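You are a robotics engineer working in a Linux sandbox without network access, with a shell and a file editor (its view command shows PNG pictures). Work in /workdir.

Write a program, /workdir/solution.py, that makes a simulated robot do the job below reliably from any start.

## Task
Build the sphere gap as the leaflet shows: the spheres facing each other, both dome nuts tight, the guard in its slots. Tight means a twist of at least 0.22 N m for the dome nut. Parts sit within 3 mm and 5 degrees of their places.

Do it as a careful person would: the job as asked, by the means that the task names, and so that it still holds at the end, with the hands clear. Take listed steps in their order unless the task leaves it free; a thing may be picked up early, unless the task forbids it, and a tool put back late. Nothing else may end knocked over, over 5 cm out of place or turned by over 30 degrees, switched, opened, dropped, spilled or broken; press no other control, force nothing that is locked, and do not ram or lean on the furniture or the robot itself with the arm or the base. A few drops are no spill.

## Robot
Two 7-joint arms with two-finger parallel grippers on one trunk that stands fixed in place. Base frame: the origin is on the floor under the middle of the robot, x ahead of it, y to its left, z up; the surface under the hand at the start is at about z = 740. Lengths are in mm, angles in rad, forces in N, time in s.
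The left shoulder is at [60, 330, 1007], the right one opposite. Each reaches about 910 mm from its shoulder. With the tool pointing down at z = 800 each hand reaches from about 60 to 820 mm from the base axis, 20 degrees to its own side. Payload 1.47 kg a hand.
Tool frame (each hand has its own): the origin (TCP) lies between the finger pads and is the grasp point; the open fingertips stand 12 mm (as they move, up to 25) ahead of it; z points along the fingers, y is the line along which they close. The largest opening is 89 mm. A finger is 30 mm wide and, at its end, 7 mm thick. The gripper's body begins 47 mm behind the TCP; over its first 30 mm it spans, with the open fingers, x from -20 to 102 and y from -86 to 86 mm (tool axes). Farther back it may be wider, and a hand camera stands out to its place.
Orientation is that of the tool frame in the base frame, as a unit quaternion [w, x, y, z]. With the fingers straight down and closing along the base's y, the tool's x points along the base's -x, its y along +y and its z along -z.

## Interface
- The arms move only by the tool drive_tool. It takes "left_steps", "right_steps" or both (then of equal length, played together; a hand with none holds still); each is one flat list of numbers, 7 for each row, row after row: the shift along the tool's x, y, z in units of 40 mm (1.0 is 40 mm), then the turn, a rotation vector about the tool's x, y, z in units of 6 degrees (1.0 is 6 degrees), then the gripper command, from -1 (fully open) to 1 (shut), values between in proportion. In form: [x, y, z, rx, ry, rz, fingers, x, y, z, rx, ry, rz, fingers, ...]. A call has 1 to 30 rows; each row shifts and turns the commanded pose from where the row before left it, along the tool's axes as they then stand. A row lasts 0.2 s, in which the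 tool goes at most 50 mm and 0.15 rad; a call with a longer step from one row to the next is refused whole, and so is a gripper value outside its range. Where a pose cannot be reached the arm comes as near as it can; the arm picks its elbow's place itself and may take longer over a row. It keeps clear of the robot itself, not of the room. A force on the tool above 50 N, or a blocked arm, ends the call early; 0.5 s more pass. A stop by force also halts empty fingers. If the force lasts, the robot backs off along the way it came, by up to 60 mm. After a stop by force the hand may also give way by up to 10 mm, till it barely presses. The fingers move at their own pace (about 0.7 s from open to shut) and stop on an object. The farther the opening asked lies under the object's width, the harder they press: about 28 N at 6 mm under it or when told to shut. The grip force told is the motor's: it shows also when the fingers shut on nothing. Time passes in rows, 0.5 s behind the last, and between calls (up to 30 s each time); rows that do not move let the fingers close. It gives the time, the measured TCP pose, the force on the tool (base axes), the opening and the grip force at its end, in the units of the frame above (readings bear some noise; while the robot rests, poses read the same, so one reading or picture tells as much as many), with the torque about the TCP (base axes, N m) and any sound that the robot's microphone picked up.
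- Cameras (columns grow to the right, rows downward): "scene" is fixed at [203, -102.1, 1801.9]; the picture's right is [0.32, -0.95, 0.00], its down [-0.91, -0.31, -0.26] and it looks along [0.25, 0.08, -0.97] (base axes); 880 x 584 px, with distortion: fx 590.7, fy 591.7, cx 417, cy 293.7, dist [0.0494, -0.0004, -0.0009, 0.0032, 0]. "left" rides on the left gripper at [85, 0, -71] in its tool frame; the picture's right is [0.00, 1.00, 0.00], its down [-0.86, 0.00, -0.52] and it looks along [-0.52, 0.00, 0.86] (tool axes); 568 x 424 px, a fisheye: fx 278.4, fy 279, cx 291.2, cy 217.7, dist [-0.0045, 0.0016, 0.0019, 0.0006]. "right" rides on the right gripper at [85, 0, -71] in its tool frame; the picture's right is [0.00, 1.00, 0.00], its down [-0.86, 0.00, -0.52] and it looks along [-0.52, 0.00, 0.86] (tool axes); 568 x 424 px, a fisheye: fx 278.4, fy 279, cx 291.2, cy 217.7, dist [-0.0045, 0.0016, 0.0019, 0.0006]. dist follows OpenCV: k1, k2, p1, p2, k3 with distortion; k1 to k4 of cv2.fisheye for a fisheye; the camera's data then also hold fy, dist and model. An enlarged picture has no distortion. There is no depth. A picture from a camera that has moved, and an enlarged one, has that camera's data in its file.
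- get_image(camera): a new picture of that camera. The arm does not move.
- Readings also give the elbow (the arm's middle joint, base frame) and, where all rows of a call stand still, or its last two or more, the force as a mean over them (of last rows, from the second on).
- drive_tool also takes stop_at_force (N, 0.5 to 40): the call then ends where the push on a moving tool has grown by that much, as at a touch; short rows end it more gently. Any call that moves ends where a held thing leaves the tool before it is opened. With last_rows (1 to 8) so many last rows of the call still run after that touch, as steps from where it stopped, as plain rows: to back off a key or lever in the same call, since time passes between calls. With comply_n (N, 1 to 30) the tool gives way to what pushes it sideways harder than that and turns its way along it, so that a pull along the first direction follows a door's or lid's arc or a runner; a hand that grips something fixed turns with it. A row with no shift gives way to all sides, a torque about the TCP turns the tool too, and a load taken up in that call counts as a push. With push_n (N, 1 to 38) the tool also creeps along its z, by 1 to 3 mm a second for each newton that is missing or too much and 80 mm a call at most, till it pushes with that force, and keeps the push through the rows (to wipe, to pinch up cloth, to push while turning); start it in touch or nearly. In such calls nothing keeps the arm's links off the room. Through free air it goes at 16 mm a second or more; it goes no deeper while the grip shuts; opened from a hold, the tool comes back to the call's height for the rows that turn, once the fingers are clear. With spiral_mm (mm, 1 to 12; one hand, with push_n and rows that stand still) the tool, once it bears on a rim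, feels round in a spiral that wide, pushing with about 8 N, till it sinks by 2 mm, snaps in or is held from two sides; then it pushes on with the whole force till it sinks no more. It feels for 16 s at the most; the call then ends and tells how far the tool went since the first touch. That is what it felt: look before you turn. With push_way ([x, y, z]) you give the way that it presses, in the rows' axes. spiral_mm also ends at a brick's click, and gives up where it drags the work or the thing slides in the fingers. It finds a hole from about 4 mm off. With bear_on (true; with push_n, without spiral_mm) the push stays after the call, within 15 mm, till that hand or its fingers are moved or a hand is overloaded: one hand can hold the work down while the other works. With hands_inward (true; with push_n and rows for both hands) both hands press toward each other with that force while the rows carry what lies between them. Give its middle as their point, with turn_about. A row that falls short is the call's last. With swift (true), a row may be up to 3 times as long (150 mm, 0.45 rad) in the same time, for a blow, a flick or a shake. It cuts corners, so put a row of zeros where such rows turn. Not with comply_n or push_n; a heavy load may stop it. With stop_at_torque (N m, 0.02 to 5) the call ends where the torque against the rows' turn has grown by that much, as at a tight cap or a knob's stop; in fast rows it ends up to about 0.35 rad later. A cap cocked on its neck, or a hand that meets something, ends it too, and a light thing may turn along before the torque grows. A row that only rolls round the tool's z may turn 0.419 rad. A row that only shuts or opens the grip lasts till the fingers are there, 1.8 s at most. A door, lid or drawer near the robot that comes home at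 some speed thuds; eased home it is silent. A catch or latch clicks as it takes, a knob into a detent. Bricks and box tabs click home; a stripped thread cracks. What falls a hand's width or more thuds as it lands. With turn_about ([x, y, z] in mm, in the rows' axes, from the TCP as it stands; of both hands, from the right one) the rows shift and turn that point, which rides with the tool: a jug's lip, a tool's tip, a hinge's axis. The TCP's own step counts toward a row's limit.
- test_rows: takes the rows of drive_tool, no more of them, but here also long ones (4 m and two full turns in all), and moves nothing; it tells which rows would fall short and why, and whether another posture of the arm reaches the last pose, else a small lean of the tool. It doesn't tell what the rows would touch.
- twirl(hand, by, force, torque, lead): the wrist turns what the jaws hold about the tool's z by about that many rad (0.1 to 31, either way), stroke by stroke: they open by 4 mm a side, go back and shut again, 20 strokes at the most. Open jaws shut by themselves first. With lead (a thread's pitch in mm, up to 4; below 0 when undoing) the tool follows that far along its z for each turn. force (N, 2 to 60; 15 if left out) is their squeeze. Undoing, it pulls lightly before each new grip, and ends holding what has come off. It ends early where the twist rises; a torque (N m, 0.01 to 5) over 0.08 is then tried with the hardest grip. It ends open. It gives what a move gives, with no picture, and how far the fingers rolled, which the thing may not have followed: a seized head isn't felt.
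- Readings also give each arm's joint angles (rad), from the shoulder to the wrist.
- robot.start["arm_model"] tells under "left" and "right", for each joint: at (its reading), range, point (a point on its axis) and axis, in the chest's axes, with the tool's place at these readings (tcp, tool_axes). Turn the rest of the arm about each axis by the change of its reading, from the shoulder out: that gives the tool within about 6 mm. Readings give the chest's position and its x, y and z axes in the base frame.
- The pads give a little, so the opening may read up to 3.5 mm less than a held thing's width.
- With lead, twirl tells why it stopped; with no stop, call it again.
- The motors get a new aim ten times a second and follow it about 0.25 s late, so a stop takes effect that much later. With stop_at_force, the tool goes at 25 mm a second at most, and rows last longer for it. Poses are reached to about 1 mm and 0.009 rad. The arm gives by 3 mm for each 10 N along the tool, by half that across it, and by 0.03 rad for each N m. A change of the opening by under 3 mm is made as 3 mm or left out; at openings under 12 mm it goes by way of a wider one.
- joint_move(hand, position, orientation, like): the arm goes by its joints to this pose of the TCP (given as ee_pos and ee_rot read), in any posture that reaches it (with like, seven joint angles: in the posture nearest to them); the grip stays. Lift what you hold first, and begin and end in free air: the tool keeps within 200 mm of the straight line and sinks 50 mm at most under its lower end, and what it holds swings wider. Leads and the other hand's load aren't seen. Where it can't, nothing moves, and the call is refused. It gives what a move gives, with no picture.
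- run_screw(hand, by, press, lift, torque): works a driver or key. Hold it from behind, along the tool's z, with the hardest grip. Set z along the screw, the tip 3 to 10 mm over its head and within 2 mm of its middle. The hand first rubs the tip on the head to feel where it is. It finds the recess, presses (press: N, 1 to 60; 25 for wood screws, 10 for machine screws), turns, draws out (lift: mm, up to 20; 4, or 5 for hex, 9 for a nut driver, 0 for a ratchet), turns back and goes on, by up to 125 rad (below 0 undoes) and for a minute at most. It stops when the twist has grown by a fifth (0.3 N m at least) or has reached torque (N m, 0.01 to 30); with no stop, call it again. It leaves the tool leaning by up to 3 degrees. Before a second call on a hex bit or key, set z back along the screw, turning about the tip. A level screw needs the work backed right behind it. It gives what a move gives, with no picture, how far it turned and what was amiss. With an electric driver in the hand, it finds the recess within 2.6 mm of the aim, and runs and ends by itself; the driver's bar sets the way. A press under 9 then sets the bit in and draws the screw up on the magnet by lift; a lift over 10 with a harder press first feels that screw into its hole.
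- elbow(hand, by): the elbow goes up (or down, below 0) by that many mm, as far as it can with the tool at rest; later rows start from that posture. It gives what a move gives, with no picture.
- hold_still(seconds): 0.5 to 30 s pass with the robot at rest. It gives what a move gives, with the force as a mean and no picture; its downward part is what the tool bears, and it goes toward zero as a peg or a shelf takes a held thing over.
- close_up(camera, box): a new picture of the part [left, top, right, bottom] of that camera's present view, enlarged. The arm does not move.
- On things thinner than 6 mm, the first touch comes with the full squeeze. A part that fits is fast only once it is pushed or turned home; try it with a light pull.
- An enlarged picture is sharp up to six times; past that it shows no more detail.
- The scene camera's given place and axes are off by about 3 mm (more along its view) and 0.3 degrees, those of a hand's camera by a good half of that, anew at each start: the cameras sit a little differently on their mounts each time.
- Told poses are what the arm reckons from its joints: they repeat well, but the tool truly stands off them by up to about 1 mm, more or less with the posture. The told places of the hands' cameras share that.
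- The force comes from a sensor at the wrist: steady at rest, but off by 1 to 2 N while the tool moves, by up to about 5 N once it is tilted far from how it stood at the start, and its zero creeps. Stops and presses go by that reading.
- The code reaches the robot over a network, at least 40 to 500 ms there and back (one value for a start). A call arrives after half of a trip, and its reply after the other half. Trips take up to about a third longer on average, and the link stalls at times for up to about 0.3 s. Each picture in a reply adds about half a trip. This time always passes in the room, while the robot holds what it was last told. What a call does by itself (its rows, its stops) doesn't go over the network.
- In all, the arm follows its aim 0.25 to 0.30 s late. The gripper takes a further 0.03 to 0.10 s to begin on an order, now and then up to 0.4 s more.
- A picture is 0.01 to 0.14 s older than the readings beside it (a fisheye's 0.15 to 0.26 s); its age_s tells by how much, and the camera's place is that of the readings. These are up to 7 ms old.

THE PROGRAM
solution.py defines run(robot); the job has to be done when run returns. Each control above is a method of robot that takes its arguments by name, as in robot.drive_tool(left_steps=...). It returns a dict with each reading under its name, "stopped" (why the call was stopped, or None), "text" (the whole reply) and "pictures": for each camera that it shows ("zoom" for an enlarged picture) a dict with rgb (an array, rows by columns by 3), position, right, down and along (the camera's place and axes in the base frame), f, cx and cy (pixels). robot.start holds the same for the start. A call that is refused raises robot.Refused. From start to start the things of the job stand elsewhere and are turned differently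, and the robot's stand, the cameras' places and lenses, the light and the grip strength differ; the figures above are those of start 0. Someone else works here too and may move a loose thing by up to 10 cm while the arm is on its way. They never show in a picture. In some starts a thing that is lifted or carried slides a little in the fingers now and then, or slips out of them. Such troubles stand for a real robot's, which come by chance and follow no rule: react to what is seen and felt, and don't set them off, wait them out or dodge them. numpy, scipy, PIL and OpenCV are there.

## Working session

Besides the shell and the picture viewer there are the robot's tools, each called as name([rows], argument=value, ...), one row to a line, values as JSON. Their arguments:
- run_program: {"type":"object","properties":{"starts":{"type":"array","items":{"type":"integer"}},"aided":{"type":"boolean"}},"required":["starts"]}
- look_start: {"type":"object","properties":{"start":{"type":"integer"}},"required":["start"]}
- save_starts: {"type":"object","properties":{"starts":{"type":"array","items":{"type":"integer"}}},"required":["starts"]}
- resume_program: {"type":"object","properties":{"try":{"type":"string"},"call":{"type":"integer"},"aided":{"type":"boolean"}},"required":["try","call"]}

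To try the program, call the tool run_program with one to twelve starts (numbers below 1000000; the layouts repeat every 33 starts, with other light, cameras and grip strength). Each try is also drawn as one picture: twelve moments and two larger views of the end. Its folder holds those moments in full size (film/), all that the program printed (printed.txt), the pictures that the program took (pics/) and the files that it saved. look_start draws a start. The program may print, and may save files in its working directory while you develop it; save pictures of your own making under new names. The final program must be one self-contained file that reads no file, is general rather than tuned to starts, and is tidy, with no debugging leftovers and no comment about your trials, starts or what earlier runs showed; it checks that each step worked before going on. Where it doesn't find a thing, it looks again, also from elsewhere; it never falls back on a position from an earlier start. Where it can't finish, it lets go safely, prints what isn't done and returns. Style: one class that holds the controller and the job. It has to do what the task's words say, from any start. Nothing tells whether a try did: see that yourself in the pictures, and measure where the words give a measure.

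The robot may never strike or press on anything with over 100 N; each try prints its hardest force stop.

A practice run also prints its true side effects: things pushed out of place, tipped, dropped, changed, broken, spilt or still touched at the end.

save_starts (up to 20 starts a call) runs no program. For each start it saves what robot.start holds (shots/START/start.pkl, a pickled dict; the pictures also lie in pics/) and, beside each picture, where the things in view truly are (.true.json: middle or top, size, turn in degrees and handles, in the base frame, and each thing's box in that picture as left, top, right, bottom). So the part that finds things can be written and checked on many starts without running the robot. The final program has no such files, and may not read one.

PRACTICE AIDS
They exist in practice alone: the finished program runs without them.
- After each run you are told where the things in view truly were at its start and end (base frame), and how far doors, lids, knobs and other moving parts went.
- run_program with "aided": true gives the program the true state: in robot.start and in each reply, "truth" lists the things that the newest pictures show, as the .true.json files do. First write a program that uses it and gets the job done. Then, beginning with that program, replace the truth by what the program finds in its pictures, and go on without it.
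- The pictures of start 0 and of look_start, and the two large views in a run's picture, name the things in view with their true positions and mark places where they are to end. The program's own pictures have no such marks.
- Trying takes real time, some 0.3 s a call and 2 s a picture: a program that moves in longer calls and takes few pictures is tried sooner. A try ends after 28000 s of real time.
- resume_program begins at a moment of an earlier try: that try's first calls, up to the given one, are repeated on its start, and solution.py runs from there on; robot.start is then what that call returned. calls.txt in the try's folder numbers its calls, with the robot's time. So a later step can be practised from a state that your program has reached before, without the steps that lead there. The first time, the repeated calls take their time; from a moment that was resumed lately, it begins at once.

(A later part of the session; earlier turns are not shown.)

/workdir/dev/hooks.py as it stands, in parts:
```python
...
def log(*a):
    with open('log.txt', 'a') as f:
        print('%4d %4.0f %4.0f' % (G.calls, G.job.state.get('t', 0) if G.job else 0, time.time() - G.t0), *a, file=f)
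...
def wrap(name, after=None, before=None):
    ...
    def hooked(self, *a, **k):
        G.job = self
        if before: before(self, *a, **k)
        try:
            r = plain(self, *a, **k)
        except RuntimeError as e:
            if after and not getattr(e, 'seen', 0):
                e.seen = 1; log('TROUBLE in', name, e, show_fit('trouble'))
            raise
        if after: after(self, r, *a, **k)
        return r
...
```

run_program(starts=[100,101,107,110,111,131], aided=true)

```text
start 100: the program ran to its end; ended at 1831 s after 1002 calls; force stops 0; side effects: gap nut0 was dropped, not set down; gap guard was dropped, not set down; picture: runs/022_start100/film.png
truly, at the start (base frame, mm): electrode post middle [611.0, 215.0, 812.0], turned -5.0 degrees; sphere electrode middle [394.0, 162.0, 761.0], turned -107.0 degrees; electrode post middle [434.0, -67.0, 802.0], turned 113.0 degrees; sphere electrode middle [638.0, -2.0, 757.0], turned 96.0 degrees; spark guard middle [542.0, -310.0, 824.0], turned 7.0 degrees; dome nut middle [635.0, -325.0, 752.0], turned 76.0 degrees; dome nut middle [423.0, -158.0, 752.0], turned -85.0 degrees; electrode holder middle [506.0, 164.0, 760.0], turned -92.0 degrees; varistor middle [440.0, -450.0, 751.0], turned -90.0 degrees; leaflet middle [752.0, -62.0, 873.0], turned -86.0 degrees; arrester housing middle [560.0, -470.0, 791.0], turned -90.0 degrees; varistor middle [440.0, -520.0, 751.0], turned -90.0 degrees
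truly, at the end (base frame, mm): electrode post middle [540.0, 14.0, 818.0], turned 90.0 degrees; sphere electrode middle [540.0, 6.0, 869.0], turned -90.0 degrees; electrode post middle [540.0, -135.0, 818.0], turned 89.0 degrees; sphere electrode middle [540.0, -131.0, 867.0], turned 87.0 degrees; spark guard middle [441.0, -281.0, 824.0], turned 80.0 degrees; dome nut middle [663.0, 6.0, 754.0], turned -135.0 degrees; dome nut middle [540.0, -135.0, 884.0], turned -93.0 degrees; varistor middle [440.0, -450.0, 751.0], turned -90.0 degrees; arrester housing middle [560.0, -470.0, 791.0], turned -90.0 degrees; varistor middle [440.0, -520.0, 751.0], turned -90.0 degrees; electrode holder middle [506.0, 164.0, 760.0], turned -92.0 degrees; varistor middle [440.0, -590.0, 751.0], turned -90.0 degrees; varistor middle [560.0, -570.0, 751.0], turned -90.0 degrees
Trouble: test drop.
Trouble: test drop.
Trouble: test drop.
Trouble: test drop.
Trouble: the nut does not go into its seat.
Trouble: the nut is not where it was.
Trouble: no nut can be brought to its seat.
Trouble: the nut is not in its seat.
Trouble: no nut can be brought to its seat.
Trouble: the hands were stopped: stopped in row 1 (left hand): the arm was blocked (arm near the robot's body); the commanded pose is now the measured one.
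Trouble: no nut can be brought to its seat.
Trouble: the left hand was stopped: stopped in row 9 (left hand): the force on the tool changed by as much as was asked; the commanded pose now lies on the row's line, as far along as the tool got.
Trouble: the nut is not where it was.
Trouble: the hands were stopped: stopped in row 7 (left hand): the arm was blocked (arm near the robot's body); the commanded pose is now the measured one.
Trouble: the fingers did not close on the nut.
Trouble: the fingers did not close on the nut.
Not finished: the step 'nut' and those after it are not done.

start 101: the program ran to its end; ended at 1358 s after 755 calls; force stops 0; side effects: none; picture: runs/022_start101/film.png
truly, at the start (base frame, mm): electrode post middle [583.0, 100.0, 802.0], turned 162.0 degrees; sphere electrode middle [362.0, 45.0, 757.0], turned -23.0 degrees; electrode post middle [450.0, 285.0, 812.0], turned -69.0 degrees; sphere electrode middle [327.0, 180.0, 761.0], turned -160.0 degrees; spark guard middle [518.0, -235.0, 824.0], turned -74.0 degrees; dome nut middle [336.0, -149.0, 752.0], turned -148.0 degrees; dome nut middle [361.0, -339.0, 752.0], turned -29.0 degrees; electrode holder middle [431.0, 238.0, 760.0], turned -94.0 degrees; arrester housing middle [510.0, -420.0, 791.0], turned -90.0 degrees; varistor middle [390.0, -400.0, 751.0], turned -90.0 degrees; leaflet middle [724.0, -10.0, 873.0], turned -90.0 degrees; varistor middle [390.0, -470.0, 751.0], turned -90.0 degrees; varistor middle [510.0, -520.0, 751.0], turned -90.0 degrees; varistor middle [390.0, -540.0, 751.0], turned -90.0 degrees
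truly, at the end (base frame, mm): electrode post middle [490.0, -85.0, 818.0], turned 89.0 degrees; sphere electrode middle [490.0, 60.0, 867.0], turned -91.0 degrees; electrode post middle [490.0, 65.0, 818.0], turned -91.0 degrees; sphere electrode middle [490.0, -81.0, 867.0], turned 89.0 degrees; spark guard middle [557.0, -147.0, 786.0], turned -60.0 degrees; dome nut middle [490.0, -85.0, 884.0], turned -166.0 degrees; dome nut middle [490.0, 65.0, 884.0], turned -34.0 degrees; varistor middle [390.0, -400.0, 751.0], turned -90.0 degrees; arrester housing middle [510.0, -420.0, 791.0], turned -90.0 degrees; varistor middle [390.0, -470.0, 751.0], turned -90.0 degrees; electrode holder middle [432.0, 238.0, 760.0], turned -94.0 degrees
Trouble: test drop.
Trouble: test drop.
Trouble: test drop.
Trouble: the nut is not where it was.
Trouble: test drop.
Trouble: no guard can be brought to its seat.
Trouble: no guard can be brought to its seat.
Trouble: no guard can be brought to its seat.
Trouble: no guard can be brought to its seat.
Not finished: the step 'guard' and those after it are not done.

start 107: the program ran to its end; ended at 510 s after 279 calls; force stops 0; side effects: gap sphere1 on the floor; picture: runs/022_start107/film.png
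truly, at the start (base frame, mm): electrode post middle [324.0, 81.0, 802.0], turned -111.0 degrees; sphere electrode middle [354.0, 194.0, 777.0], turned -90.0 degrees; electrode post middle [281.0, 196.0, 802.0], turned -60.0 degrees; sphere electrode middle [568.0, -33.0, 757.0], turned -90.0 degrees; spark guard middle [332.0, -117.0, 824.0], turned 42.0 degrees; dome nut middle [435.0, -176.0, 752.0], turned -41.0 degrees; dome nut middle [472.0, -276.0, 752.0], turned 117.0 degrees; electrode holder middle [429.0, 199.0, 760.0], turned -90.0 degrees; leaflet middle [678.0, -47.0, 873.0], turned -90.0 degrees; arrester housing middle [460.0, -420.0, 791.0], turned -90.0 degrees; varistor middle [340.0, -400.0, 751.0], turned -90.0 degrees; varistor middle [340.0, -470.0, 751.0], turned -90.0 degrees
truly, at the end (base frame, mm): electrode post middle [440.0, 65.0, 818.0], turned -89.0 degrees; sphere electrode middle [440.0, 60.0, 867.0], turned -89.0 degrees; electrode post middle [440.0, -85.0, 818.0], turned -90.0 degrees; sphere electrode middle [475.0, 113.0, 17.0], turned 62.0 degrees; spark guard middle [332.0, -117.0, 824.0], turned 42.0 degrees; dome nut middle [435.0, -176.0, 752.0], turned -41.0 degrees; dome nut middle [472.0, -276.0, 752.0], turned 117.0 degrees; varistor middle [340.0, -400.0, 751.0], turned -90.0 degrees; arrester housing middle [460.0, -420.0, 791.0], turned -90.0 degrees; varistor middle [340.0, -470.0, 751.0], turned -90.0 degrees; electrode holder middle [429.0, 199.0, 760.0], turned -90.0 degrees; varistor middle [340.0, -540.0, 751.0], turned -90.0 degrees; varistor middle [460.0, -520.0, 751.0], turned -90.0 degrees
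Trouble: test drop.
Trouble: test drop.
Trouble: no electrode can be brought to its seat.
Trouble: no electrode can be brought to its seat.
Trouble: no electrode can be brought to its seat.
Trouble: no electrode can be brought to its seat.
Not finished: the step 'electrode' and those after it are not done.

start 110: the program ran to its end; ended at 1514 s after 785 calls; force stops 0; side effects: gap guard was dropped, not set down; gap sphere1 was dropped, not set down; picture: runs/022_start110/film.png
truly, at the start (base frame, mm): electrode post middle [323.0, 139.0, 802.0], turned 48.0 degrees; sphere electrode middle [326.0, 275.0, 757.0], turned 94.0 degrees; electrode post middle [445.0, 84.0, 816.0], turned -49.0 degrees; sphere electrode middle [383.0, 171.0, 757.0], turned 114.0 degrees; spark guard middle [548.0, -91.0, 824.0], turned 130.0 degrees; dome nut middle [310.0, 31.0, 752.0], turned -48.0 degrees; dome nut middle [565.0, 94.0, 752.0], turned 85.0 degrees; varistor middle [390.0, -250.0, 751.0], turned -90.0 degrees; electrode holder middle [470.0, 370.0, 760.0], turned -90.0 degrees; arrester housing middle [510.0, -270.0, 791.0], turned -90.0 degrees; varistor middle [390.0, -320.0, 751.0], turned -90.0 degrees; leaflet middle [729.0, 125.0, 873.0], turned -88.0 degrees; varistor middle [390.0, -390.0, 751.0], turned -90.0 degrees; varistor middle [510.0, -370.0, 751.0], turned -90.0 degrees
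truly, at the end (base frame, mm): electrode post middle [490.0, 215.0, 818.0], turned 89.0 degrees; sphere electrode middle [490.0, 210.0, 867.0], turned -91.0 degrees; electrode post middle [490.0, 65.0, 818.0], turned -91.0 degrees; sphere electrode middle [490.0, 70.0, 867.0], turned 89.0 degrees; spark guard middle [490.0, 140.0, 838.0], turned 90.0 degrees; dome nut middle [490.0, 65.0, 884.0], turned -43.0 degrees; dome nut middle [490.0, 215.0, 884.0], turned 102.0 degrees; varistor middle [390.0, -250.0, 751.0], turned -90.0 degrees; arrester housing middle [510.0, -270.0, 791.0], turned -90.0 degrees; varistor middle [390.0, -320.0, 751.0], turned -90.0 degrees; electrode holder middle [470.0, 370.0, 760.0], turned -90.0 degrees; varistor middle [390.0, -390.0, 751.0], turned -90.0 degrees; varistor middle [510.0, -370.0, 751.0], turned -90.0 degrees
Trouble: test drop.
Trouble: test drop.
Trouble: test drop.
Trouble: the right hand fell short of its goal.
Trouble: the nut is not where it was.
Trouble: test drop.
Trouble: the guard is not where it was.
The sphere gap is built.

start 111: the program ran to its end; ended at 1069 s after 656 calls; force stops 0; side effects: none; picture: runs/022_start111/film.png
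truly, at the start (base frame, mm): electrode post middle [308.0, 163.0, 802.0], turned -78.0 degrees; sphere electrode middle [372.0, 62.0, 768.0], turned -141.0 degrees; electrode post middle [302.0, 410.0, 802.0], turned -50.0 degrees; sphere electrode middle [296.0, 304.0, 761.0], turned 170.0 degrees; spark guard middle [409.0, -159.0, 824.0], turned -107.0 degrees; dome nut middle [365.0, 176.0, 752.0], turned 88.0 degrees; dome nut middle [294.0, -140.0, 752.0], turned -53.0 degrees; electrode holder middle [402.0, 329.0, 760.0], turned -96.0 degrees; arrester housing middle [460.0, -320.0, 791.0], turned -90.0 degrees; leaflet middle [653.0, 89.0, 873.0], turned -89.0 degrees; varistor middle [340.0, -300.0, 751.0], turned -90.0 degrees; varistor middle [340.0, -370.0, 751.0], turned -90.0 degrees; varistor middle [460.0, -420.0, 751.0], turned -90.0 degrees; varistor middle [340.0, -440.0, 751.0], turned -90.0 degrees
truly, at the end (base frame, mm): electrode post middle [440.0, 165.0, 818.0], turned -90.0 degrees; sphere electrode middle [440.0, 160.0, 867.0], turned -90.0 degrees; electrode post middle [440.0, 15.0, 818.0], turned -91.0 degrees; sphere electrode middle [440.0, 19.0, 867.0], turned 88.0 degrees; spark guard middle [414.0, -241.0, 828.0], turned -65.0 degrees; dome nut middle [440.0, 165.0, 884.0], turned 119.0 degrees; dome nut middle [440.0, 15.0, 884.0], turned -53.0 degrees; varistor middle [340.0, -300.0, 751.0], turned -90.0 degrees; arrester housing middle [461.0, -320.0, 791.0], turned -92.0 degrees; varistor middle [340.0, -370.0, 751.0], turned -90.0 degrees; electrode holder middle [402.0, 330.0, 760.0], turned -96.0 degrees; varistor middle [340.0, -440.0, 751.0], turned -90.0 degrees; varistor middle [460.0, -420.0, 751.0], turned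 -90.0 degrees
Trouble: test drop.
Trouble: test drop.
Trouble: the right hand was stopped: stopped in row 7 (right hand): the held thing left the tool; the commanded pose is now the measured one.
Trouble: test drop.
Trouble: test drop.
Trouble: no guard can be brought to its seat.
Trouble: the guard is not where it was.
Trouble: no guard can be brought to its seat.
Trouble: no guard can be brought to its seat.
Not finished: the step 'guard' and those after it are not done.

start 131: the program ran to its end; ended at 526 s after 298 calls; force stops 0; side effects: gap sphere0 on the floor; gap sphere1 on the floor; picture: runs/022_start131/film.png
truly, at the start (base frame, mm): electrode post middle [731.0, -40.0, 802.0], turned -112.0 degrees; sphere electrode middle [533.0, -24.0, 763.0], turned -164.0 degrees; electrode post middle [529.0, 261.0, 802.0], turned 6.0 degrees; sphere electrode middle [647.0, 90.0, 771.0], turned -16.0 degrees; spark guard middle [589.0, -280.0, 824.0], turned -31.0 degrees; dome nut middle [534.0, -112.0, 752.0], turned 86.0 degrees; dome nut middle [494.0, -216.0, 752.0], turned 93.0 degrees; electrode holder middle [653.0, 217.0, 760.0], turned -94.0 degrees; varistor middle [540.0, -400.0, 751.0], turned -90.0 degrees; varistor middle [540.0, -470.0, 751.0], turned -90.0 degrees; arrester housing middle [660.0, -420.0, 791.0], turned -90.0 degrees
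truly, at the end (base frame, mm): electrode post middle [640.0, -85.0, 818.0], turned -90.0 degrees; sphere electrode middle [454.0, 195.0, 17.0], turned -152.0 degrees; electrode post middle [640.0, 64.0, 818.0], turned 90.0 degrees; sphere electrode middle [326.0, 108.0, 17.0], turned -132.0 degrees; spark guard middle [589.0, -280.0, 824.0], turned -31.0 degrees; dome nut middle [534.0, -112.0, 752.0], turned 86.0 degrees; dome nut middle [494.0, -216.0, 752.0], turned 93.0 degrees; varistor middle [540.0, -400.0, 751.0], turned -90.0 degrees; arrester housing middle [660.0, -420.0, 791.0], turned -90.0 degrees; varistor middle [540.0, -470.0, 751.0], turned -90.0 degrees; varistor middle [540.0, -540.0, 751.0], turned -90.0 degrees; electrode holder middle [653.0, 217.0, 760.0], turned -94.0 degrees; varistor middle [660.0, -520.0, 751.0], turned -90.0 degrees
Trouble: the right hand was stopped: stopped in row 9 (right hand): the force on the tool changed by as much as was asked; the commanded pose now lies on the row's line, as far along as the tool got.
Trouble: test drop.
Trouble: test drop.
Trouble: no electrode can be brought to its seat.
Trouble: no electrode can be brought to its seat.
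Trouble: no electrode can be brought to its seat.
Trouble: no electrode can be brought to its seat.
Not finished: the step 'electrode' and those after it are not done.
```

```bash
cd /workdir; python3 dev/sm.py 022 | sed 's/TROUBLE in //; s/ ov[0-9]* d\[.*>/>/; s/ None d\[.*>/>/' | tr -d '\n' | sed 's/022_start/\n\n022_start/g; s/  */ /g; s/<[0-9]* [0-9]* carry_out test drop>//g' | cut -c1-2300
```

```text
022_start100 S *eL(29/4)w10 <35 75 NOTE drop electrode[ 474.2 -179.8 814.9] t99 y-160> S pR pL(15/15) <104 191 NOTE drop post[611.2 213.5 855.6] t0 y175> S *pL(15/15)!w38 slid4@147 *pL(16/75)w38 pR *gR <232 561 NOTE drop guard[438.7 -74.6 975.5] t0 y2> S eR(19/22) *eL(14/4)w10 eL nR <364 774 NOTE drop nut[ 550.8 -160.3 910.6] t0 y125> S nR(15/15) x6 x7 x7 x7 x7 x7 x7 x7 x7 x6 x6 x6 x6 x7 <526 977 insert the nut does not go into its seat> S nR <556 1034 confirm the nut is not where it was> S *gR(45/45) nR T0.34 <697 1298 next_plan no nut can be brought to its seat> S nR slid5@733 S <770 1444 next_plan no nut can be brought to its seat> <783 1484 STOP drive_tool stopped in row 1 (left hand): the arm was blocked (arm near the robot's body); the commanded pose is now the measured one> <783 1484 survey the hands were stopped: stopped in row 1 (left hand): the arm was blocked (arm near the robot's body); the commanded pose is now the measured o> S <805 1517 next_plan no nut can be brought to its seat> S nL(15/15)! <833 1604 pick the left hand was stopped: stopped in row 9 (left hand): the force on the tool changed by as much as was asked; the commanded pose now lies on th> S nL(15/15) <858 1654 confirm the nut is not where it was> <870 1672 STOP drive_tool stopped in row 7 (left hand): the arm was blocked (arm near the robot's body); the commanded pose is now the measured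 one> <870 1672 survey the hands were stopped: stopped in row 7 (left hand): the arm was blocked (arm near the robot's body); the commanded pose is now the measured o> S nL(15/15) replan nL(15/15) <910 1747 pick the fingers did not close on the nut> S nL(15/15) replan nL(15/15) <948 1821 pick the fingers did not close on the nut> END calls 956 sim 1831 real 2566 | worst err (149.2, '747') least met (0.25, '858')

022_start101 S pL <35 63 NOTE drop post[513. 73.6 850.3] t0 y-73> S pL *pL(15/15)w38 *pR(30/60)w38 pR eL *eL(15/4)w10 <228 412 NOTE drop electrode[326.6 181.2 785.8] t91 y-159> S *eLw40 eL nR <325 590 NOTE drop nut[ 335.4 -150.7 867.5] t0 y1> S nR T0.38 *nR(15/15) nR <471 845 confirm the nut is not where it was> S *nR nL T0.34 gR <622 1136 NOTE drop guard[ 517.2 -235.3 962.3] t0 y-74> S <649 1171 next_plan no guard can be brought to its seat> S <674 1228 next_plan no guard can be brought to its seat> S <697 1273 next_plan no guard can be brought to its seat> S <722 1329 next_plan no guard can be brought to its seat> END calls 730 sim 1358 real 1884 | worst err (2.2, '277') least met (0.03, '471')

022_start107 S pL pL <67 110 NOTE drop post[360.4 54.5 863.9] t0 y-75> S pR(45/45)w52 eL *eL(15/4)!w10 <171 318 NOTE drop electrode[362.6 10.4 924.9] t86 y-97> S <197 356 next_plan no electrode can be brought to its seat> S <220 404 next_plan no electrode can be brought to its seat> S <242 445 next_plan no electrode can be brought to its seat> S <265 491 next_plan no electrode can be brought to its seat> END calls 273 sim 510 real 722 | worst err (1.8, '133') least met (0.37, '141')

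022_start110 S *nR *eL(21/16)!w10 pR pR <121 216 NOTE drop post[322.9 138.4 826.9] t0 y-131> S pR eR <194 340 NOTE drop electrode[467.3 70.9 901.8] t90 y105> S eR eL nR T0.34 *nR <383 745 NOTE drop nut[386.7 -92. 777.4] t0 y175> S *nR <422 872 carry_to the right hand fell short of its goal> S *nR nL <479 1050 confirm the nut is not where it was> S nL T0.38 gR <607 1266 NOTE drop guard[ 519. 24.9 1011. ] t1 y-70> S *gRw80 <641 1329 confirm the guard is not where it was> S *gRw80 *gR(15/75)w80 gR END calls 753 sim 1514 real 2225 | worst err (2.8, '224') least met (0.2, '679')

022_start111 S *eR <35 70 NOTE drop electrode[371.9 60.3 791.6] t101 y-141> S *eR pL <100 190 NOTE drop post[305.9 164. 845.3] t0 y-79> S pL slid6@140 pL eR *eRw10 <234 405 STOP drive_tool stopped in row 7 (right hand): the held thing left the tool; the commanded pose is now the measured one> <234 405 carry_to the right hand was stopped: stopped in row 7 (right hand): the held thing left the tool; the commanded pose is now the measured one> S eL nL <303 522 NOTE drop nut[364.7 175.7 894.5] t0 y171> S nL slid5@351 T0.33 nR T0.37 gR <533 891 NOTE drop guard[ 409.1 -159.1 887.9] t0 y-107> S <560 932 next_plan no guard can be brought to its seat> S *gR(58/45) <588 985 confirm the guard is not where it was> S <609 1010 next_plan no guard can be brought to its seat> S <634 1050 next_plan no guard can be brought to its seat> END calls 642 sim 1069 real 1467 | worst err (2.4, '265') least met (0.08, '634')

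022_start131 S *eL pR <55 100 pick the right hand was stopped: stopped in row 9 (right hand): the force on the tool changed by as much as was asked; the commanded pose now lies on th> S pL(15/15)w52 <89 172 NOTE drop post[706.2 -50.9 835.4] t0 y74> S pR(30/30) pL(15/15) eR(36/30) <192 354 NOTE drop electrode[589.7 18.9 920.7] t81 y-122> S <218 391 next_plan no electrode can be brought to its seat> S <240 430 next_plan no electrode can be brought to its seat> S <262 470 next_plan no electrode can be brought to its seat> S <284 508 next_plan no electrode can be brought to its seat> END calls 292 sim 526 real 737 | worst err (2.1, '83') least met (0.31, '55')
```

```bash
cd /workdir; python3 - <<'E'
import glob,re
for run in sorted(glob.glob('runs/022_*')):
    L=open(run+'/log.txt').read().splitlines(); k=None
    for l in L:
        if 'NOTE drop' in l: k=l.split()[5].split('[')[0]; print(run[-3:],l.split()[0],l.split('drop')[1],end=' => ')
        elif k and ' survey ' in l:
            print([re.sub(r' +',' ',x)[:62] for x in l.split('; ') if x.startswith(k+'[')]); k=None
E
grep -h " glance" runs/022_*/log.txt | awk '{for(i=5;i<=NF;i++) print $i}' | sed -E 's/([a-z]+)0\.([0-9]).*/\1 0.\2/' | sort | uniq -c | tr '\n' ';'
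```

```text
100 35  electrode[ 474.2 -179.8  814.9] t99 y-160 => ['electrode[394.5 161.4 758.3] t89 y-106 ERR[ 0.5 -0.6 -2.7] tru', 'electrode[ 509.8 -274.5 756.4] t87 y-163 ERR[-0.2 -1.5 -0.6] t']
100 104  post[611.2 213.5 855.6] t0 y175 => ['post[685.9 199.4 757.3] t89 y11 ERR[ 0.9 0.4 -1.7] true']
100 232  guard[438.7 -74.6 975.5] t0 y2 => ['guard[ 395.1 -205.6 779.8] t90 y-117 ERR[ 1.1 -0.6 -0.2] tru']
100 364  nut[ 550.8 -160.3  910.6] t0 y125 => ['nut[ 645.1 -220.2 755.8] t0 y135 ERR[ 3.1 -3.2 -0.2] true', 'nut[ 418. -156.6 751.9] t0 y0 ERR[ 0. -0.6 -0.1] tru']
101 35  post[513.   73.6 850.3] t0 y-73 => ['post[592. 105.9 758.1] t92 y34 ERR[ 1. 0.9 -1.9] true', 'post[450.1 285.5 810.5] t0 y110 ERR[ 0.1 0.5 -1.5] tru']
101 228  electrode[326.6 181.2 785.8] t91 y-159 => ['electrode[340.7 190.3 759.4] t90 y-160 ERR[ 0.7 0.3 -1.6] true']
101 325  nut[ 335.4 -150.7  867.5] t0 y1 => ['nut[ 335.9 -151.1 751.9] t0 y0 ERR[-0.1 -1.1 -0.1] true', 'nut[ 360.7 -340. 751.9] t0 y-25 ERR[-0.3 -1. -0.1] tru']
101 622  guard[ 517.2 -235.3  962.3] t0 y-74 => ['guard[ 557. -147.5 784.9] t90 y30 ERR[-0. -0.5 -1.1] true']
107 67  post[360.4  54.5 863.9] t0 y-75 => ['post[289.2 34.5 759.4] t90 y-165 ERR[-0.8 -0.5 0.4] true']
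107 171  electrode[362.6  10.4 924.9] t86 y-97 => []
110 121  post[322.9 138.4 826.9] t0 y-131 => ['post[330.9 120. 802. ] t0 y-140 ERR[ 0.9 0. -0. ] tr']
110 194  electrode[467.3  70.9 901.8] t90 y105 => ['electrode[326.8 275.3 754.1] t85 y95 ERR[ 0.8 0.3 -2.9] tru', 'electrode[327.3 6.5 753.5] t84 y84 ERR[-0.7 0.5 -3.5] true']
110 383  nut[386.7 -92.  777.4] t0 y175 => ['nut[382.3 -91.7 751.9] t0 y85 ERR[ 0.3 0.3 -0.1] tr']
110 607  guard[ 519.    24.9 1011. ] t1 y-70 => ['guard[574.1 -53. 773.6] t90 y56 ERR[ 0.1 1. -0.4] true']
111 35  electrode[371.9  60.3 791.6] t101 y-141 => ['electrode[393.2 69.6 765.3] t99 y-145 ERR[-0.8 0.6 -1.7] true ', 'electrode[294.5 304.7 761.2] t91 y170 ERR[-1.5 0.7 0.2] tru']
111 100  post[305.9 164.  845.3] t0 y-79 => ['post[306.8 162.1 802. ] t0 y-77 ERR[-1.2 1.1 -0. ] tru', 'post[300.9 411.3 802. ] t0 y-52 ERR[-1.1 1.3 -0. ] tru']
111 303  nut[364.7 175.7 894.5] t0 y171 => ['nut[345. 176.8 751.9] t0 y-85 ERR[-1. 0.8 -0.1] tr', 'nut[ 292.9 -140.7 751.9] t0 y-0 ERR[-1.1 -0.7 -0.1] tru']
111 533  guard[ 409.1 -159.1  887.9] t0 y-107 => []
131 89  post[706.2 -50.9 835.4] t0 y74 => ['post[529.1 262.1 802. ] t0 y-175 ERR[ 0.1 1.1 -0. ] t', 'post[706.5 -52.4 802. ] t0 y77 ERR[ 0.5 0.6 -0. ] true']
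131 192  electrode[589.7  18.9 920.7] t81 y-122 => []
      5 e 0.4;     35 e 0.5;      7 e 0.6;     32 g 0.4;     21 g 0.5;      5 n 0.4;     34 n 0.5;     38 n 0.6;      9 p 0.4;      9 p 0.5;
```

```bash
cd /workdir; ls; ls dev; wc -l dev/*.py solution.py; cat dev/build.py
```

```text
dev
lst.py
pics
runs
shots
solution.py
start0
a_geom.py
b_model.py
build.py
c_see.py
cache
col.npy
col.py
d_find.py
dims.py
dimstate.pkl
e1.py
e2.py
e3.py
e_plan.py
f_job.py
hooks.py
init.pkl
lib.py
meas.py
mont.py
o0.txt
o1.txt
ov.py
par.sh
ref.pkl
sm.py
sub.py
t1.py
t10.py
t11.py
t12.py
t13.py
t14.py
t15.py
t16.py
t17.py
t18.py
t19.py
t2.py
t20.py
t21.py
t3.py
t4.py
t5.py
t6.py
t7.py
t8.py
t9.py
vs.py
x1.py
x2.py
x3.py
x4.py
x5.py
x6.py
x7.py
x8.py
x9.py
xarm.py
xb.sh
xc.py
xlib.py
   128 dev/a_geom.py
   223 dev/b_model.py
     8 dev/build.py
   176 dev/c_see.py
    37 dev/col.py
   176 dev/d_find.py
    58 dev/dims.py
    16 dev/e1.py
    31 dev/e2.py
    65 dev/e3.py
   358 dev/e_plan.py
   594 dev/f_job.py
   100 dev/hooks.py
    90 dev/lib.py
    50 dev/meas.py
    17 dev/mont.py
    14 dev/ov.py
    22 dev/sm.py
     6 dev/sub.py
    13 dev/t1.py
    33 dev/t10.py
    32 dev/t11.py
    11 dev/t12.py
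     8 dev/t13.py
    32 dev/t14.py
    18 dev/t15.py
    17 dev/t16.py
     6 dev/t17.py
    26 dev/t18.py
    15 dev/t19.py
    22 dev/t2.py
    11 dev/t20.py
    23 dev/t21.py
     8 dev/t3.py
    10 dev/t4.py
    34 dev/t5.py
    14 dev/t6.py
     4 dev/t7.py
    12 dev/t8.py
    13 dev/t9.py
    11 dev/vs.py
    33 dev/x1.py
     8 dev/x2.py
    29 dev/x3.py
    19 dev/x4.py
     6 dev/x5.py
    13 dev/x6.py
    17 dev/x7.py
    16 dev/x8.py
    19 dev/x9.py
     1 dev/xarm.py
    75 dev/xc.py
    54 dev/xlib.py
  1778 solution.py
  4610 total
import glob,sys
src=''.join(open(f).read() for f in sorted(glob.glob('/workdir/dev/[a-z]_*.py')))
if 'final' in sys.argv:
    src=src.replace(', rgb=picture["rgb"])',')')
else:
    src+='\n'+open('/workdir/dev/xarm.py').read()+'\n'+open('/workdir/dev/hooks.py').read()
    for a in sys.argv[1:]: src+='\n'+open('/workdir/dev/'+a).read()
compile(src,'solution.py','exec'); open('/workdir/solution.py','w').write(src); print(len(src.splitlines()),'lines')
```

```bash
cd /workdir/dev; cat a_geom.py b_model.py
```

```text
"""Builds the sphere gap: two posts, two electrodes, two dome nuts and the guard."""
from contextlib import suppress
from functools import lru_cache, partial
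from itertools import product
from types import SimpleNamespace as Record

import cv2
import numpy as np
from scipy.spatial import cKDTree
from scipy.spatial.transform import Rotation

TABLE = 740.0
HANDS = {"left": 1, "right": -1}
FULL_OPENING = 89.0
UP = np.array([0.0, 0.0, 1.0])
DOWNWARD = np.diag([-1.0, 1.0, -1.0, 1.0])
CAMERA_PLACE = np.array([85.0, 0.0, -71.0])


# ---------------------------------------------------------------- poses

def pose(place=(0, 0, 0), turn=(0, 0, 0)):
    """A 4 x 4 pose from a place and a rotation vector."""
    result = np.eye(4)
    result[:3, :3] = cv2.Rodrigues(np.array(turn, float))[0]
    result[:3, 3] = place
    return result


def poses(places, turns):
    """Many poses at once."""
    places, turns = np.broadcast_arrays(np.array(places, float), np.array(turns, float))
    result = np.tile(np.eye(4), (len(places), 1, 1))
    result[:, :3, :3] = Rotation.from_rotvec(turns.copy()).as_matrix()
    result[:, :3, 3] = places
    return result


def spin(axis, degrees):
    return pose(turn=np.eye(3)["xyz".index(axis)] * np.radians(degrees))


def raised(frame, height):
    return pose(UP * height) @ frame


def inverse(frame):
    return np.linalg.inv(frame)


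def carry(frame, points):
    """Points of a frame (or of many frames) in its parent's axes."""
    return points @ np.swapaxes(frame[..., :3, :3], -1, -2) + frame[..., None, :3, 3]


def length(vectors):
    return np.linalg.norm(vectors, axis=-1)


def unit(vectors):
    return vectors / np.maximum(length(vectors), 1e-9)[..., None]


def turn_of(frame):
    return Rotation.from_matrix(frame[:3, :3]).as_rotvec()


def close_by(one, other, shift=20.0, degrees=20.0):
    miss = inverse(one) @ other
    return length(miss[:3, 3]) < shift and length(turn_of(miss)) < np.radians(degrees)


def wrapped(angle):
    return (angle + np.pi) % (2 * np.pi) - np.pi


def lean_and_yaw(tool):
    """Splits a tool's orientation into a turn about the vertical and a lean after it."""
    axis = np.cross(-UP, tool[:3, 2])
    lean = unit(axis) * np.arctan2(length(axis), -tool[2, 2])
    level = pose(turn=-lean) @ tool @ DOWNWARD
    return lean, np.arctan2(level[1, 0], level[0, 0])


def between(start, end, shares, laps=0):
    """Tool poses on the straight way from start to end, with whole extra laps of yaw."""
    (lean0, yaw0), (lean1, yaw1) = lean_and_yaw(start), lean_and_yaw(end)
    shares = np.asarray(shares, float)[:, None]
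    yaws = yaw0 + shares * (wrapped(yaw1 - yaw0) + 2 * np.pi * laps)
    places = start[:3, 3] + shares * (end[:3, 3] - start[:3, 3])
    return poses(places, lean0 + shares * (lean1 - lean0)) @ poses((0, 0, 0), yaws * UP) @ DOWNWARD


def rows_along(path):
    """The shifts (mm) and turns (degrees) in the tool's own axes that lead along a path."""
    steps = inverse(path[:-1]) @ path[1:]
    return np.c_[steps[:, :3, 3], Rotation.from_matrix(steps[:, :3, :3]).as_rotvec(degrees=True)]


# ---------------------------------------------------------------- the arm

def arm_state(arm, joints):
    """The tool's pose in the chest's axes and each joint's point and axis."""
    frame, points, axes = np.eye(4), [], []
    for point, axis, angle in zip(arm.points, arm.axes, joints - arm.zero):
        points.append(frame[:3, :3] @ point + frame[:3, 3])
        axes.append(frame[:3, :3] @ axis)
        step = pose(turn=axis * angle)
        step[:3, 3] = point - step[:3, :3] @ point
        frame = frame @ step
    return frame @ arm.tool, np.array(points), np.array(axes)


def follow(arm, joints, path):
    """The joint angles along a path of tool poses, and the least room left to a joint's end."""
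    room = np.inf
    for target in inverse(arm.chest) @ path:
        for _ in range(8):
            tool, points, axes = arm_state(arm, joints)
            miss = np.r_[(target[:3, 3] - tool[:3, 3]) / 300, turn_of(target @ inverse(tool))]
            if length(miss) < 0.01:
                break
            gain = np.c_[np.cross(axes, tool[:3, 3] - points) / 300, axes].T
            joints = joints + gain.T @ np.linalg.solve(gain @ gain.T + 0.003 * np.eye(6), miss)
        else:
            return joints, -np.inf
        room = min(room, (joints - arm.range[:, 0]).min(), (arm.range[:, 1] - joints).min())
    return joints, room


# ---------------------------------------------------------------- shapes

SIDES = unit(np.array([side for side in np.mgrid[-2:3, -2:3, -2:3].reshape(3, -1).T
                       if np.abs(side).max() == 2], np.float32))


def block(paint, x, y, z, role="solid"):
    """A box between the given limits. Roles: solid, clear (see-through), mark (only its rim
    shows) and bulk (takes room, shows no edge)."""
    limits = np.array([(-side, side) if np.isscalar(side) else side for side in (x, y, z)], float)
    return Record(paint=paint, role=role, middle=limits.mean(1), half=np.ptp(limits, axis=1) / 2,
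                  round=np.zeros(3, bool))


def drum(paint, radius, z, x=0.0, y=0.0, role="solid"):
    piece = block(paint, (x - radius, x + radius), (y - radius, y + radius), z, role)
    piece.round[:2] = True
    return piece


def ball(paint, radius, z):
    piece = drum(paint, radius, z)
    piece.round[:] = True
    return piece


def packed(pieces):
    return Record(**{key: np.array([getattr(piece, key) for piece in pieces]).reshape(-1, 3)
                     for key in ("middle", "half", "round")})


def distance(solids, points):
    """How far points lie outside a set of solids."""
    nearest = np.full(len(points), np.inf, np.float32)
    points = np.ascontiguousarray(points.T, np.float32)
    for middle, half, curved in zip(np.float32(solids.middle), np.float32(solids.half), solids.round):
        offsets = np.abs(points - middle[:, None])
        beyond = offsets - half[:, None]
        if curved[0]:
            beyond[curved] = -1e3
            beyond[0] = (np.sqrt(((offsets / half[:, None])[curved] ** 2).sum(0)) - 1) * half[0]
        nearest = np.minimum(nearest, np.sqrt((np.maximum(beyond, 0) ** 2).sum(0)) + np.minimum(beyond.max(0), 0))
    return nearest


def hidden(solids, points, eye, grow=-0.4):
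    """Which points the solids hide from the eye."""
    half = np.maximum(solids.half + grow, 0.05)
    start = (points[:, None] - solids.middle) / half
    way = (eye - points)[:, None] / half + 1e-9
    ends = np.stack([(-1 - start) / way, (1 - start) / way])
    near, far = ends.min(0).max(-1), ends.max(0).min(-1)
    a = (way * way * solids.round).sum(-1) + 1e-12
    b = (start * way * solids.round).sum(-1) / a
    root = b * b - ((start * start * solids.round).sum(-1) - 1) / a
    span = np.sqrt(np.maximum(root, 0))
    return ((np.maximum(near, np.maximum(-b - span, 0)) < np.minimum(far, np.minimum(span - b, 1)))
            & (root > 0)).any(1)


def subdivided(line, scale, spacing):
    steps = np.ceil(length(np.diff(line, axis=0) * scale) / spacing).astype(int)
    return np.concatenate([np.linspace(a, b, n, endpoint=False)
                           for a, b, n in zip(line, line[1:], steps)] + [line[-1:]])


def facets(piece, spacing):
    """A piece's surface as small facets (place, normal, area) and the edges between them
    (place, direction, the normals at both sides, length)."""
    if piece.round[0]:
        angles = np.linspace(0, 2 * np.pi, 4 * int(4 + piece.half[0] / 2) + 1)
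        ring = np.c_[np.cos(angles), np.sin(angles)]
    else:
        corners = np.array([(1, 1), (-1, 1), (-1, -1), (1, -1), (1, 1)], float)
        ring = subdivided(corners, piece.half[:2], spacing)
    if piece.round[2]:
        angles = np.linspace(0.01, np.pi - 0.01, 29)
        side = np.c_[np.sin(angles), -np.cos(angles)]
    else:
        corners = np.array([(0.01, -1), (1, -1), (1, 1), (0.01, 1)])
        side = subdivided(corners, (piece.half[:2].max(), piece.half[2]), spacing)
    grid = np.dstack([side[:, None, :1] * ring, np.tile(side[:, 1:], len(ring))])
    grid = grid * piece.half + piece.middle
    normals = np.cross(grid[:-1, 1:] - grid[1:, :-1], grid[1:, 1:] - grid[:-1, :-1])
    middles = (grid[:-1, :-1] + grid[1:, 1:] + grid[:-1, 1:] + grid[1:, :-1]) / 4
    faces = np.dstack([middles, unit(normals), length(normals) / 2]).reshape(-1, 7)
    normals = unit(normals)
    edges = np.concatenate([
        np.dstack([(a + b) / 2, unit(b - a), one, other, length(b - a)]).reshape(-1, 13)
        for a, b, one, other in (
            (grid[1:-1, :-1], grid[1:-1, 1:], normals[:-1], normals[1:]),
            (grid[:-1, :-1], grid[1:, :-1], np.roll(normals, 1, axis=1), normals))])
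    return faces, edges[(edges[:, 6:9] * edges[:, 9:12]).sum(1) < 0.9999]


def seen_edges(model, eye):
    """The edges of a thing that face an eye in its frame, with the directions across them."""
    rays = unit(eye - model.edges)
    facing = np.einsum("nsk,nk->ns", model.sides, rays) > 0
    rim = facing[:, 0] != facing[:, 1]
    index = np.flatnonzero(rim | (model.sharp & facing[:, 0]))
    index = index[~hidden(model.opaque, model.edges[index] + UP * 2.5 * model.through[index, None], eye)]
    outward, rays, sharp = model.sides[index].sum(1), rays[index], model.sharp[index]
    across = np.cross(np.where(sharp[:, None], model.along[index], np.cross(outward, rays)), rays)
    return Record(places=model.edges[index], rim=rim[index], index=index,
                  weights=model.weights[index] * np.where(sharp, length(across), 0.8),
                  across=unit(across) * np.where((across * outward).sum(1) < 0, -1, 1)[:, None])


def probes(model, faces, edges, spacing):
    """Places where each paint should show and, just outside the outline, where it should not,
    with the weight that each has from each side; and a sample of the edges seen from each side."""
    chance, paints = np.random.default_rng(0), np.unique(faces[:, 7])
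    inner, outer = (np.concatenate([
        chance.choice(rows[rows[:, column] == paint], count // len(paints))
        for paint in paints]) for rows, column, count in ((faces, 7, 300), (edges, 13, 180)))
    halo = outer[:, :3] + 2 * spacing * unit(outer[:, 6:9] + outer[:, 9:12])
    weights, rims = [], []
    for side in SIDES:
        seen = ~hidden(model.opaque, inner[:, :3] + 0.5 * inner[:, 3:6], 1e4 * side)
        clear = ~hidden(model.solids, halo - 1e3 * side, 1e4 * side, spacing / 2)
        weights.append(np.r_[seen * np.maximum(inner[:, 3:6] @ side, 0), -0.4 * clear])
        line = seen_edges(model, 1e4 * side)
        of_paint = edges[line.index, 13].astype(int)
        running = np.cumsum(line.weights / np.bincount(of_paint, line.weights)[of_paint] ** 0.7)
        chosen = np.searchsorted(running, running[-1] * np.arange(0.5, 80) / 80)
        rims.append(np.r_[line.places[chosen], (line.places + line.across)[chosen]])
    return Record(places=np.r_[inner[:, :3], halo].astype(np.float32), weights=np.float32(weights),
                  paints=np.r_[inner[:, 7], outer[:, 13]].astype(int), rims=np.float32(rims))


def shape(pieces, spacing=2.5):
    """A rigid thing: its solids, samples of its surface, its edges and probes of its looks."""
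    solids = packed([piece for piece in pieces if piece.role != "mark"])
    opaque = packed([piece for piece in pieces if piece.role in ("solid", "bulk")])
    faces, edges = [], []
    for number, piece in enumerate(pieces):
        skin, rims = facets(piece, spacing)
        paint = list(PAINTS).index(piece.paint)
        if piece.role == "mark":
            rims = rims[rims[:, 2] > piece.middle[2] + piece.half[2] - 1e-6]
            rims[:, 6:12] = np.r_[UP, UP]
        else:
            skin = skin[distance(solids, skin[:, :3] + 0.3 * skin[:, 3:6]) > 0]
            faces.append(np.c_[skin, np.full((len(skin), 2), (paint, number))])
            rims = rims[distance(solids, rims[:, :3] + 0.2 * (rims[:, 6:9] + rims[:, 9:12])) > 0.05]
        rims[:, 12] *= 0.5 if piece.role == "clear" else 1
        if piece.role != "bulk":
            edges.append(np.c_[rims, np.full((len(rims), 2), (paint, piece.role == "mark"))])
    faces, edges = np.concatenate(faces), np.concatenate(edges)
    cells = np.round(np.c_[faces[:, :3] / (1.4 * spacing), 0.6 * faces[:, 3:6]])
    faces = faces[np.unique(cells, axis=0, return_index=True)[1]]
    sharp = ((edges[:, 6:9] * edges[:, 9:12]).sum(1) < 0.5) | (edges[:, 14] > 0)
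    low, high = faces[:, :3].min(0), faces[:, :3].max(0)
    model = Record(solids=solids, opaque=opaque, middle=(low + high) / 2, half=(high - low) / 2,
                   skin=faces[:, :3], paints=faces[:, 7].astype(int), parts=faces[:, 8].astype(int),
                   edges=edges[:, :3], along=edges[:, 3:6], sides=edges[:, 6:12].reshape(-1, 2, 3),
                   weights=edges[:, 12], sharp=sharp, through=edges[:, 14] > 0)
    model.probes = probes(model, faces, edges, spacing)
    cloud = np.r_[model.edges[sharp], model.skin]
    model.cloud = cloud[np.unique(np.round(cloud / (1.7 * spacing)), axis=0, return_index=True)[1]]
    return model


# ---------------------------------------------------------------- the kit, in mm

# Beside the table's grey: lightness and its spread, the two tints, their spread along and across.
PAINTS = {
    "table": (0.0, 0.25, 0.0, 0.0, 0.025, 0.025),
    "brass": (0.0, 0.5, 0.33, 0.8, 0.3, 0.06),
    "yellow": (0.4, 0.25, 0.19, 0.33, 0.2, 0.04),
    "copper": (0.1, 0.45, 0.56, 0.41, 0.17, 0.04),
    "wood": (0.1, 0.3, 0.41, 0.47, 0.09, 0.025),
    "plate": (-0.35, 0.25, 0.45, 0.18, 0.13, 0.025),
    "glaze": (-0.2, 0.4, 0.3, 0.08, 0.16, 0.03),
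    "steel": (0.35, 0.45, 0.06, 0.04, 0.05, 0.025),
    "black": (-0.55, 0.3, 0.06, 0.03, 0.04, 0.025),
    "paper": (0.35, 0.35, 0.1, 0.11, 0.03, 0.02),
    "glass": (0.45, 0.22, -0.04, 0.015, 0.05, 0.03),
}
SOCKET_X, SOCKET_TOP, SLOT_Y, SLOT_TOP = 75.0, 33.2, 32.0, 23.0

SHAPES = {
    "base": shape(
        [block("plate", 120, 54, (0, 14))]
        + [piece for side in (1, -1) for piece in (
            drum("steel", 20, (14, SOCKET_TOP), side * SOCKET_X),
            block("black", side * SOCKET_X + np.array([-8.25, 8.25]), 8.25, (20, SOCKET_TOP), "mark"),
            block("steel", 45, side * SLOT_Y + np.array([-6.8, 6.8]), (14, SLOT_TOP)),
            drum("steel", 5.5, (14, 15.3), side * 109.5, 44),
            drum("steel", 5.5, (14, 15.3), side * 109.5, -44))]),
    "post": shape(
        [block("steel", 8, 8, (0, 18)), drum("steel", 18, (18, 27)),
         drum("glaze", 13, (27, 92.6), role="bulk"), block("brass", 26, 12, (92.6, 104.3)),
         drum("brass", 10, (104.3, 124), role="bulk")]
        + [drum("glaze", 18.8, (29.2 + 13 * shed, 30.4 + 13 * shed)) for shed in range(5)], 2),
    "electrode": shape(
        [drum("black", 11.8, (-60.8, -29)), drum("steel", 4.8, (-29, 27)),
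         drum("steel", 7, (27, 32)), ball("copper", 19.85, (30.1, 69.8))], 2),
    "nut": shape([drum("brass", 16.7, (0.4, 13)), ball("brass", 16, (3.6, 23.8)),
                  drum("glaze", 10, (0, 1))], 2),
    "guard": shape(
        [block("glass", 40, 34, (141.6, 145.2), "clear"), drum("black", 10.7, (145.5, 167.6))]
        + [piece for side in (1, -1) for piece in (
            block("glass", 40, side * SLOT_Y + np.array([-2, 2]), (0, 141.6), "clear"),
            block("yellow", 40.2, side * SLOT_Y + np.array([-2.2, 2.2]), (20.9, 28)))], 3),
    "holder": shape(
        [block("wood", 55, 105, (0, 10))]
        + [piece for x in (32, -32) for piece in (
            drum("wood", 21, (10, 32), x, 70), drum("black", 11.5, (20, 32), x, 70, "mark"))]
        + [piece for y in (-74.5, -4.5) for piece in (
            block("wood", 26, (y - 12.5, y + 12.5), (10, 32)),
            block("wood", 12.5, (y - 12.5, y - 6.5), (32, 40)),
            block("wood", 12.5, (y + 6.5, y + 12.5), (32, 40)))], 3),
    "leaflet": shape([block("paper", 210, (0, 3), (0, 304))], 6),
    "next bench": shape([block("table", (-640, -372), (-300, 220), (0, 110))], 12),
    "open fingers": shape(
        [piece for side in (1, -1) for piece in (
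            block("black", 14.6, side * 48.5 + np.array([-4.0, 4.0]), (-25, 11.1)),
            block("black", 15, side * 48.5 + np.array([-4.5, 4.5]), (-26, -16), "bulk"))], 1.5),
}
```

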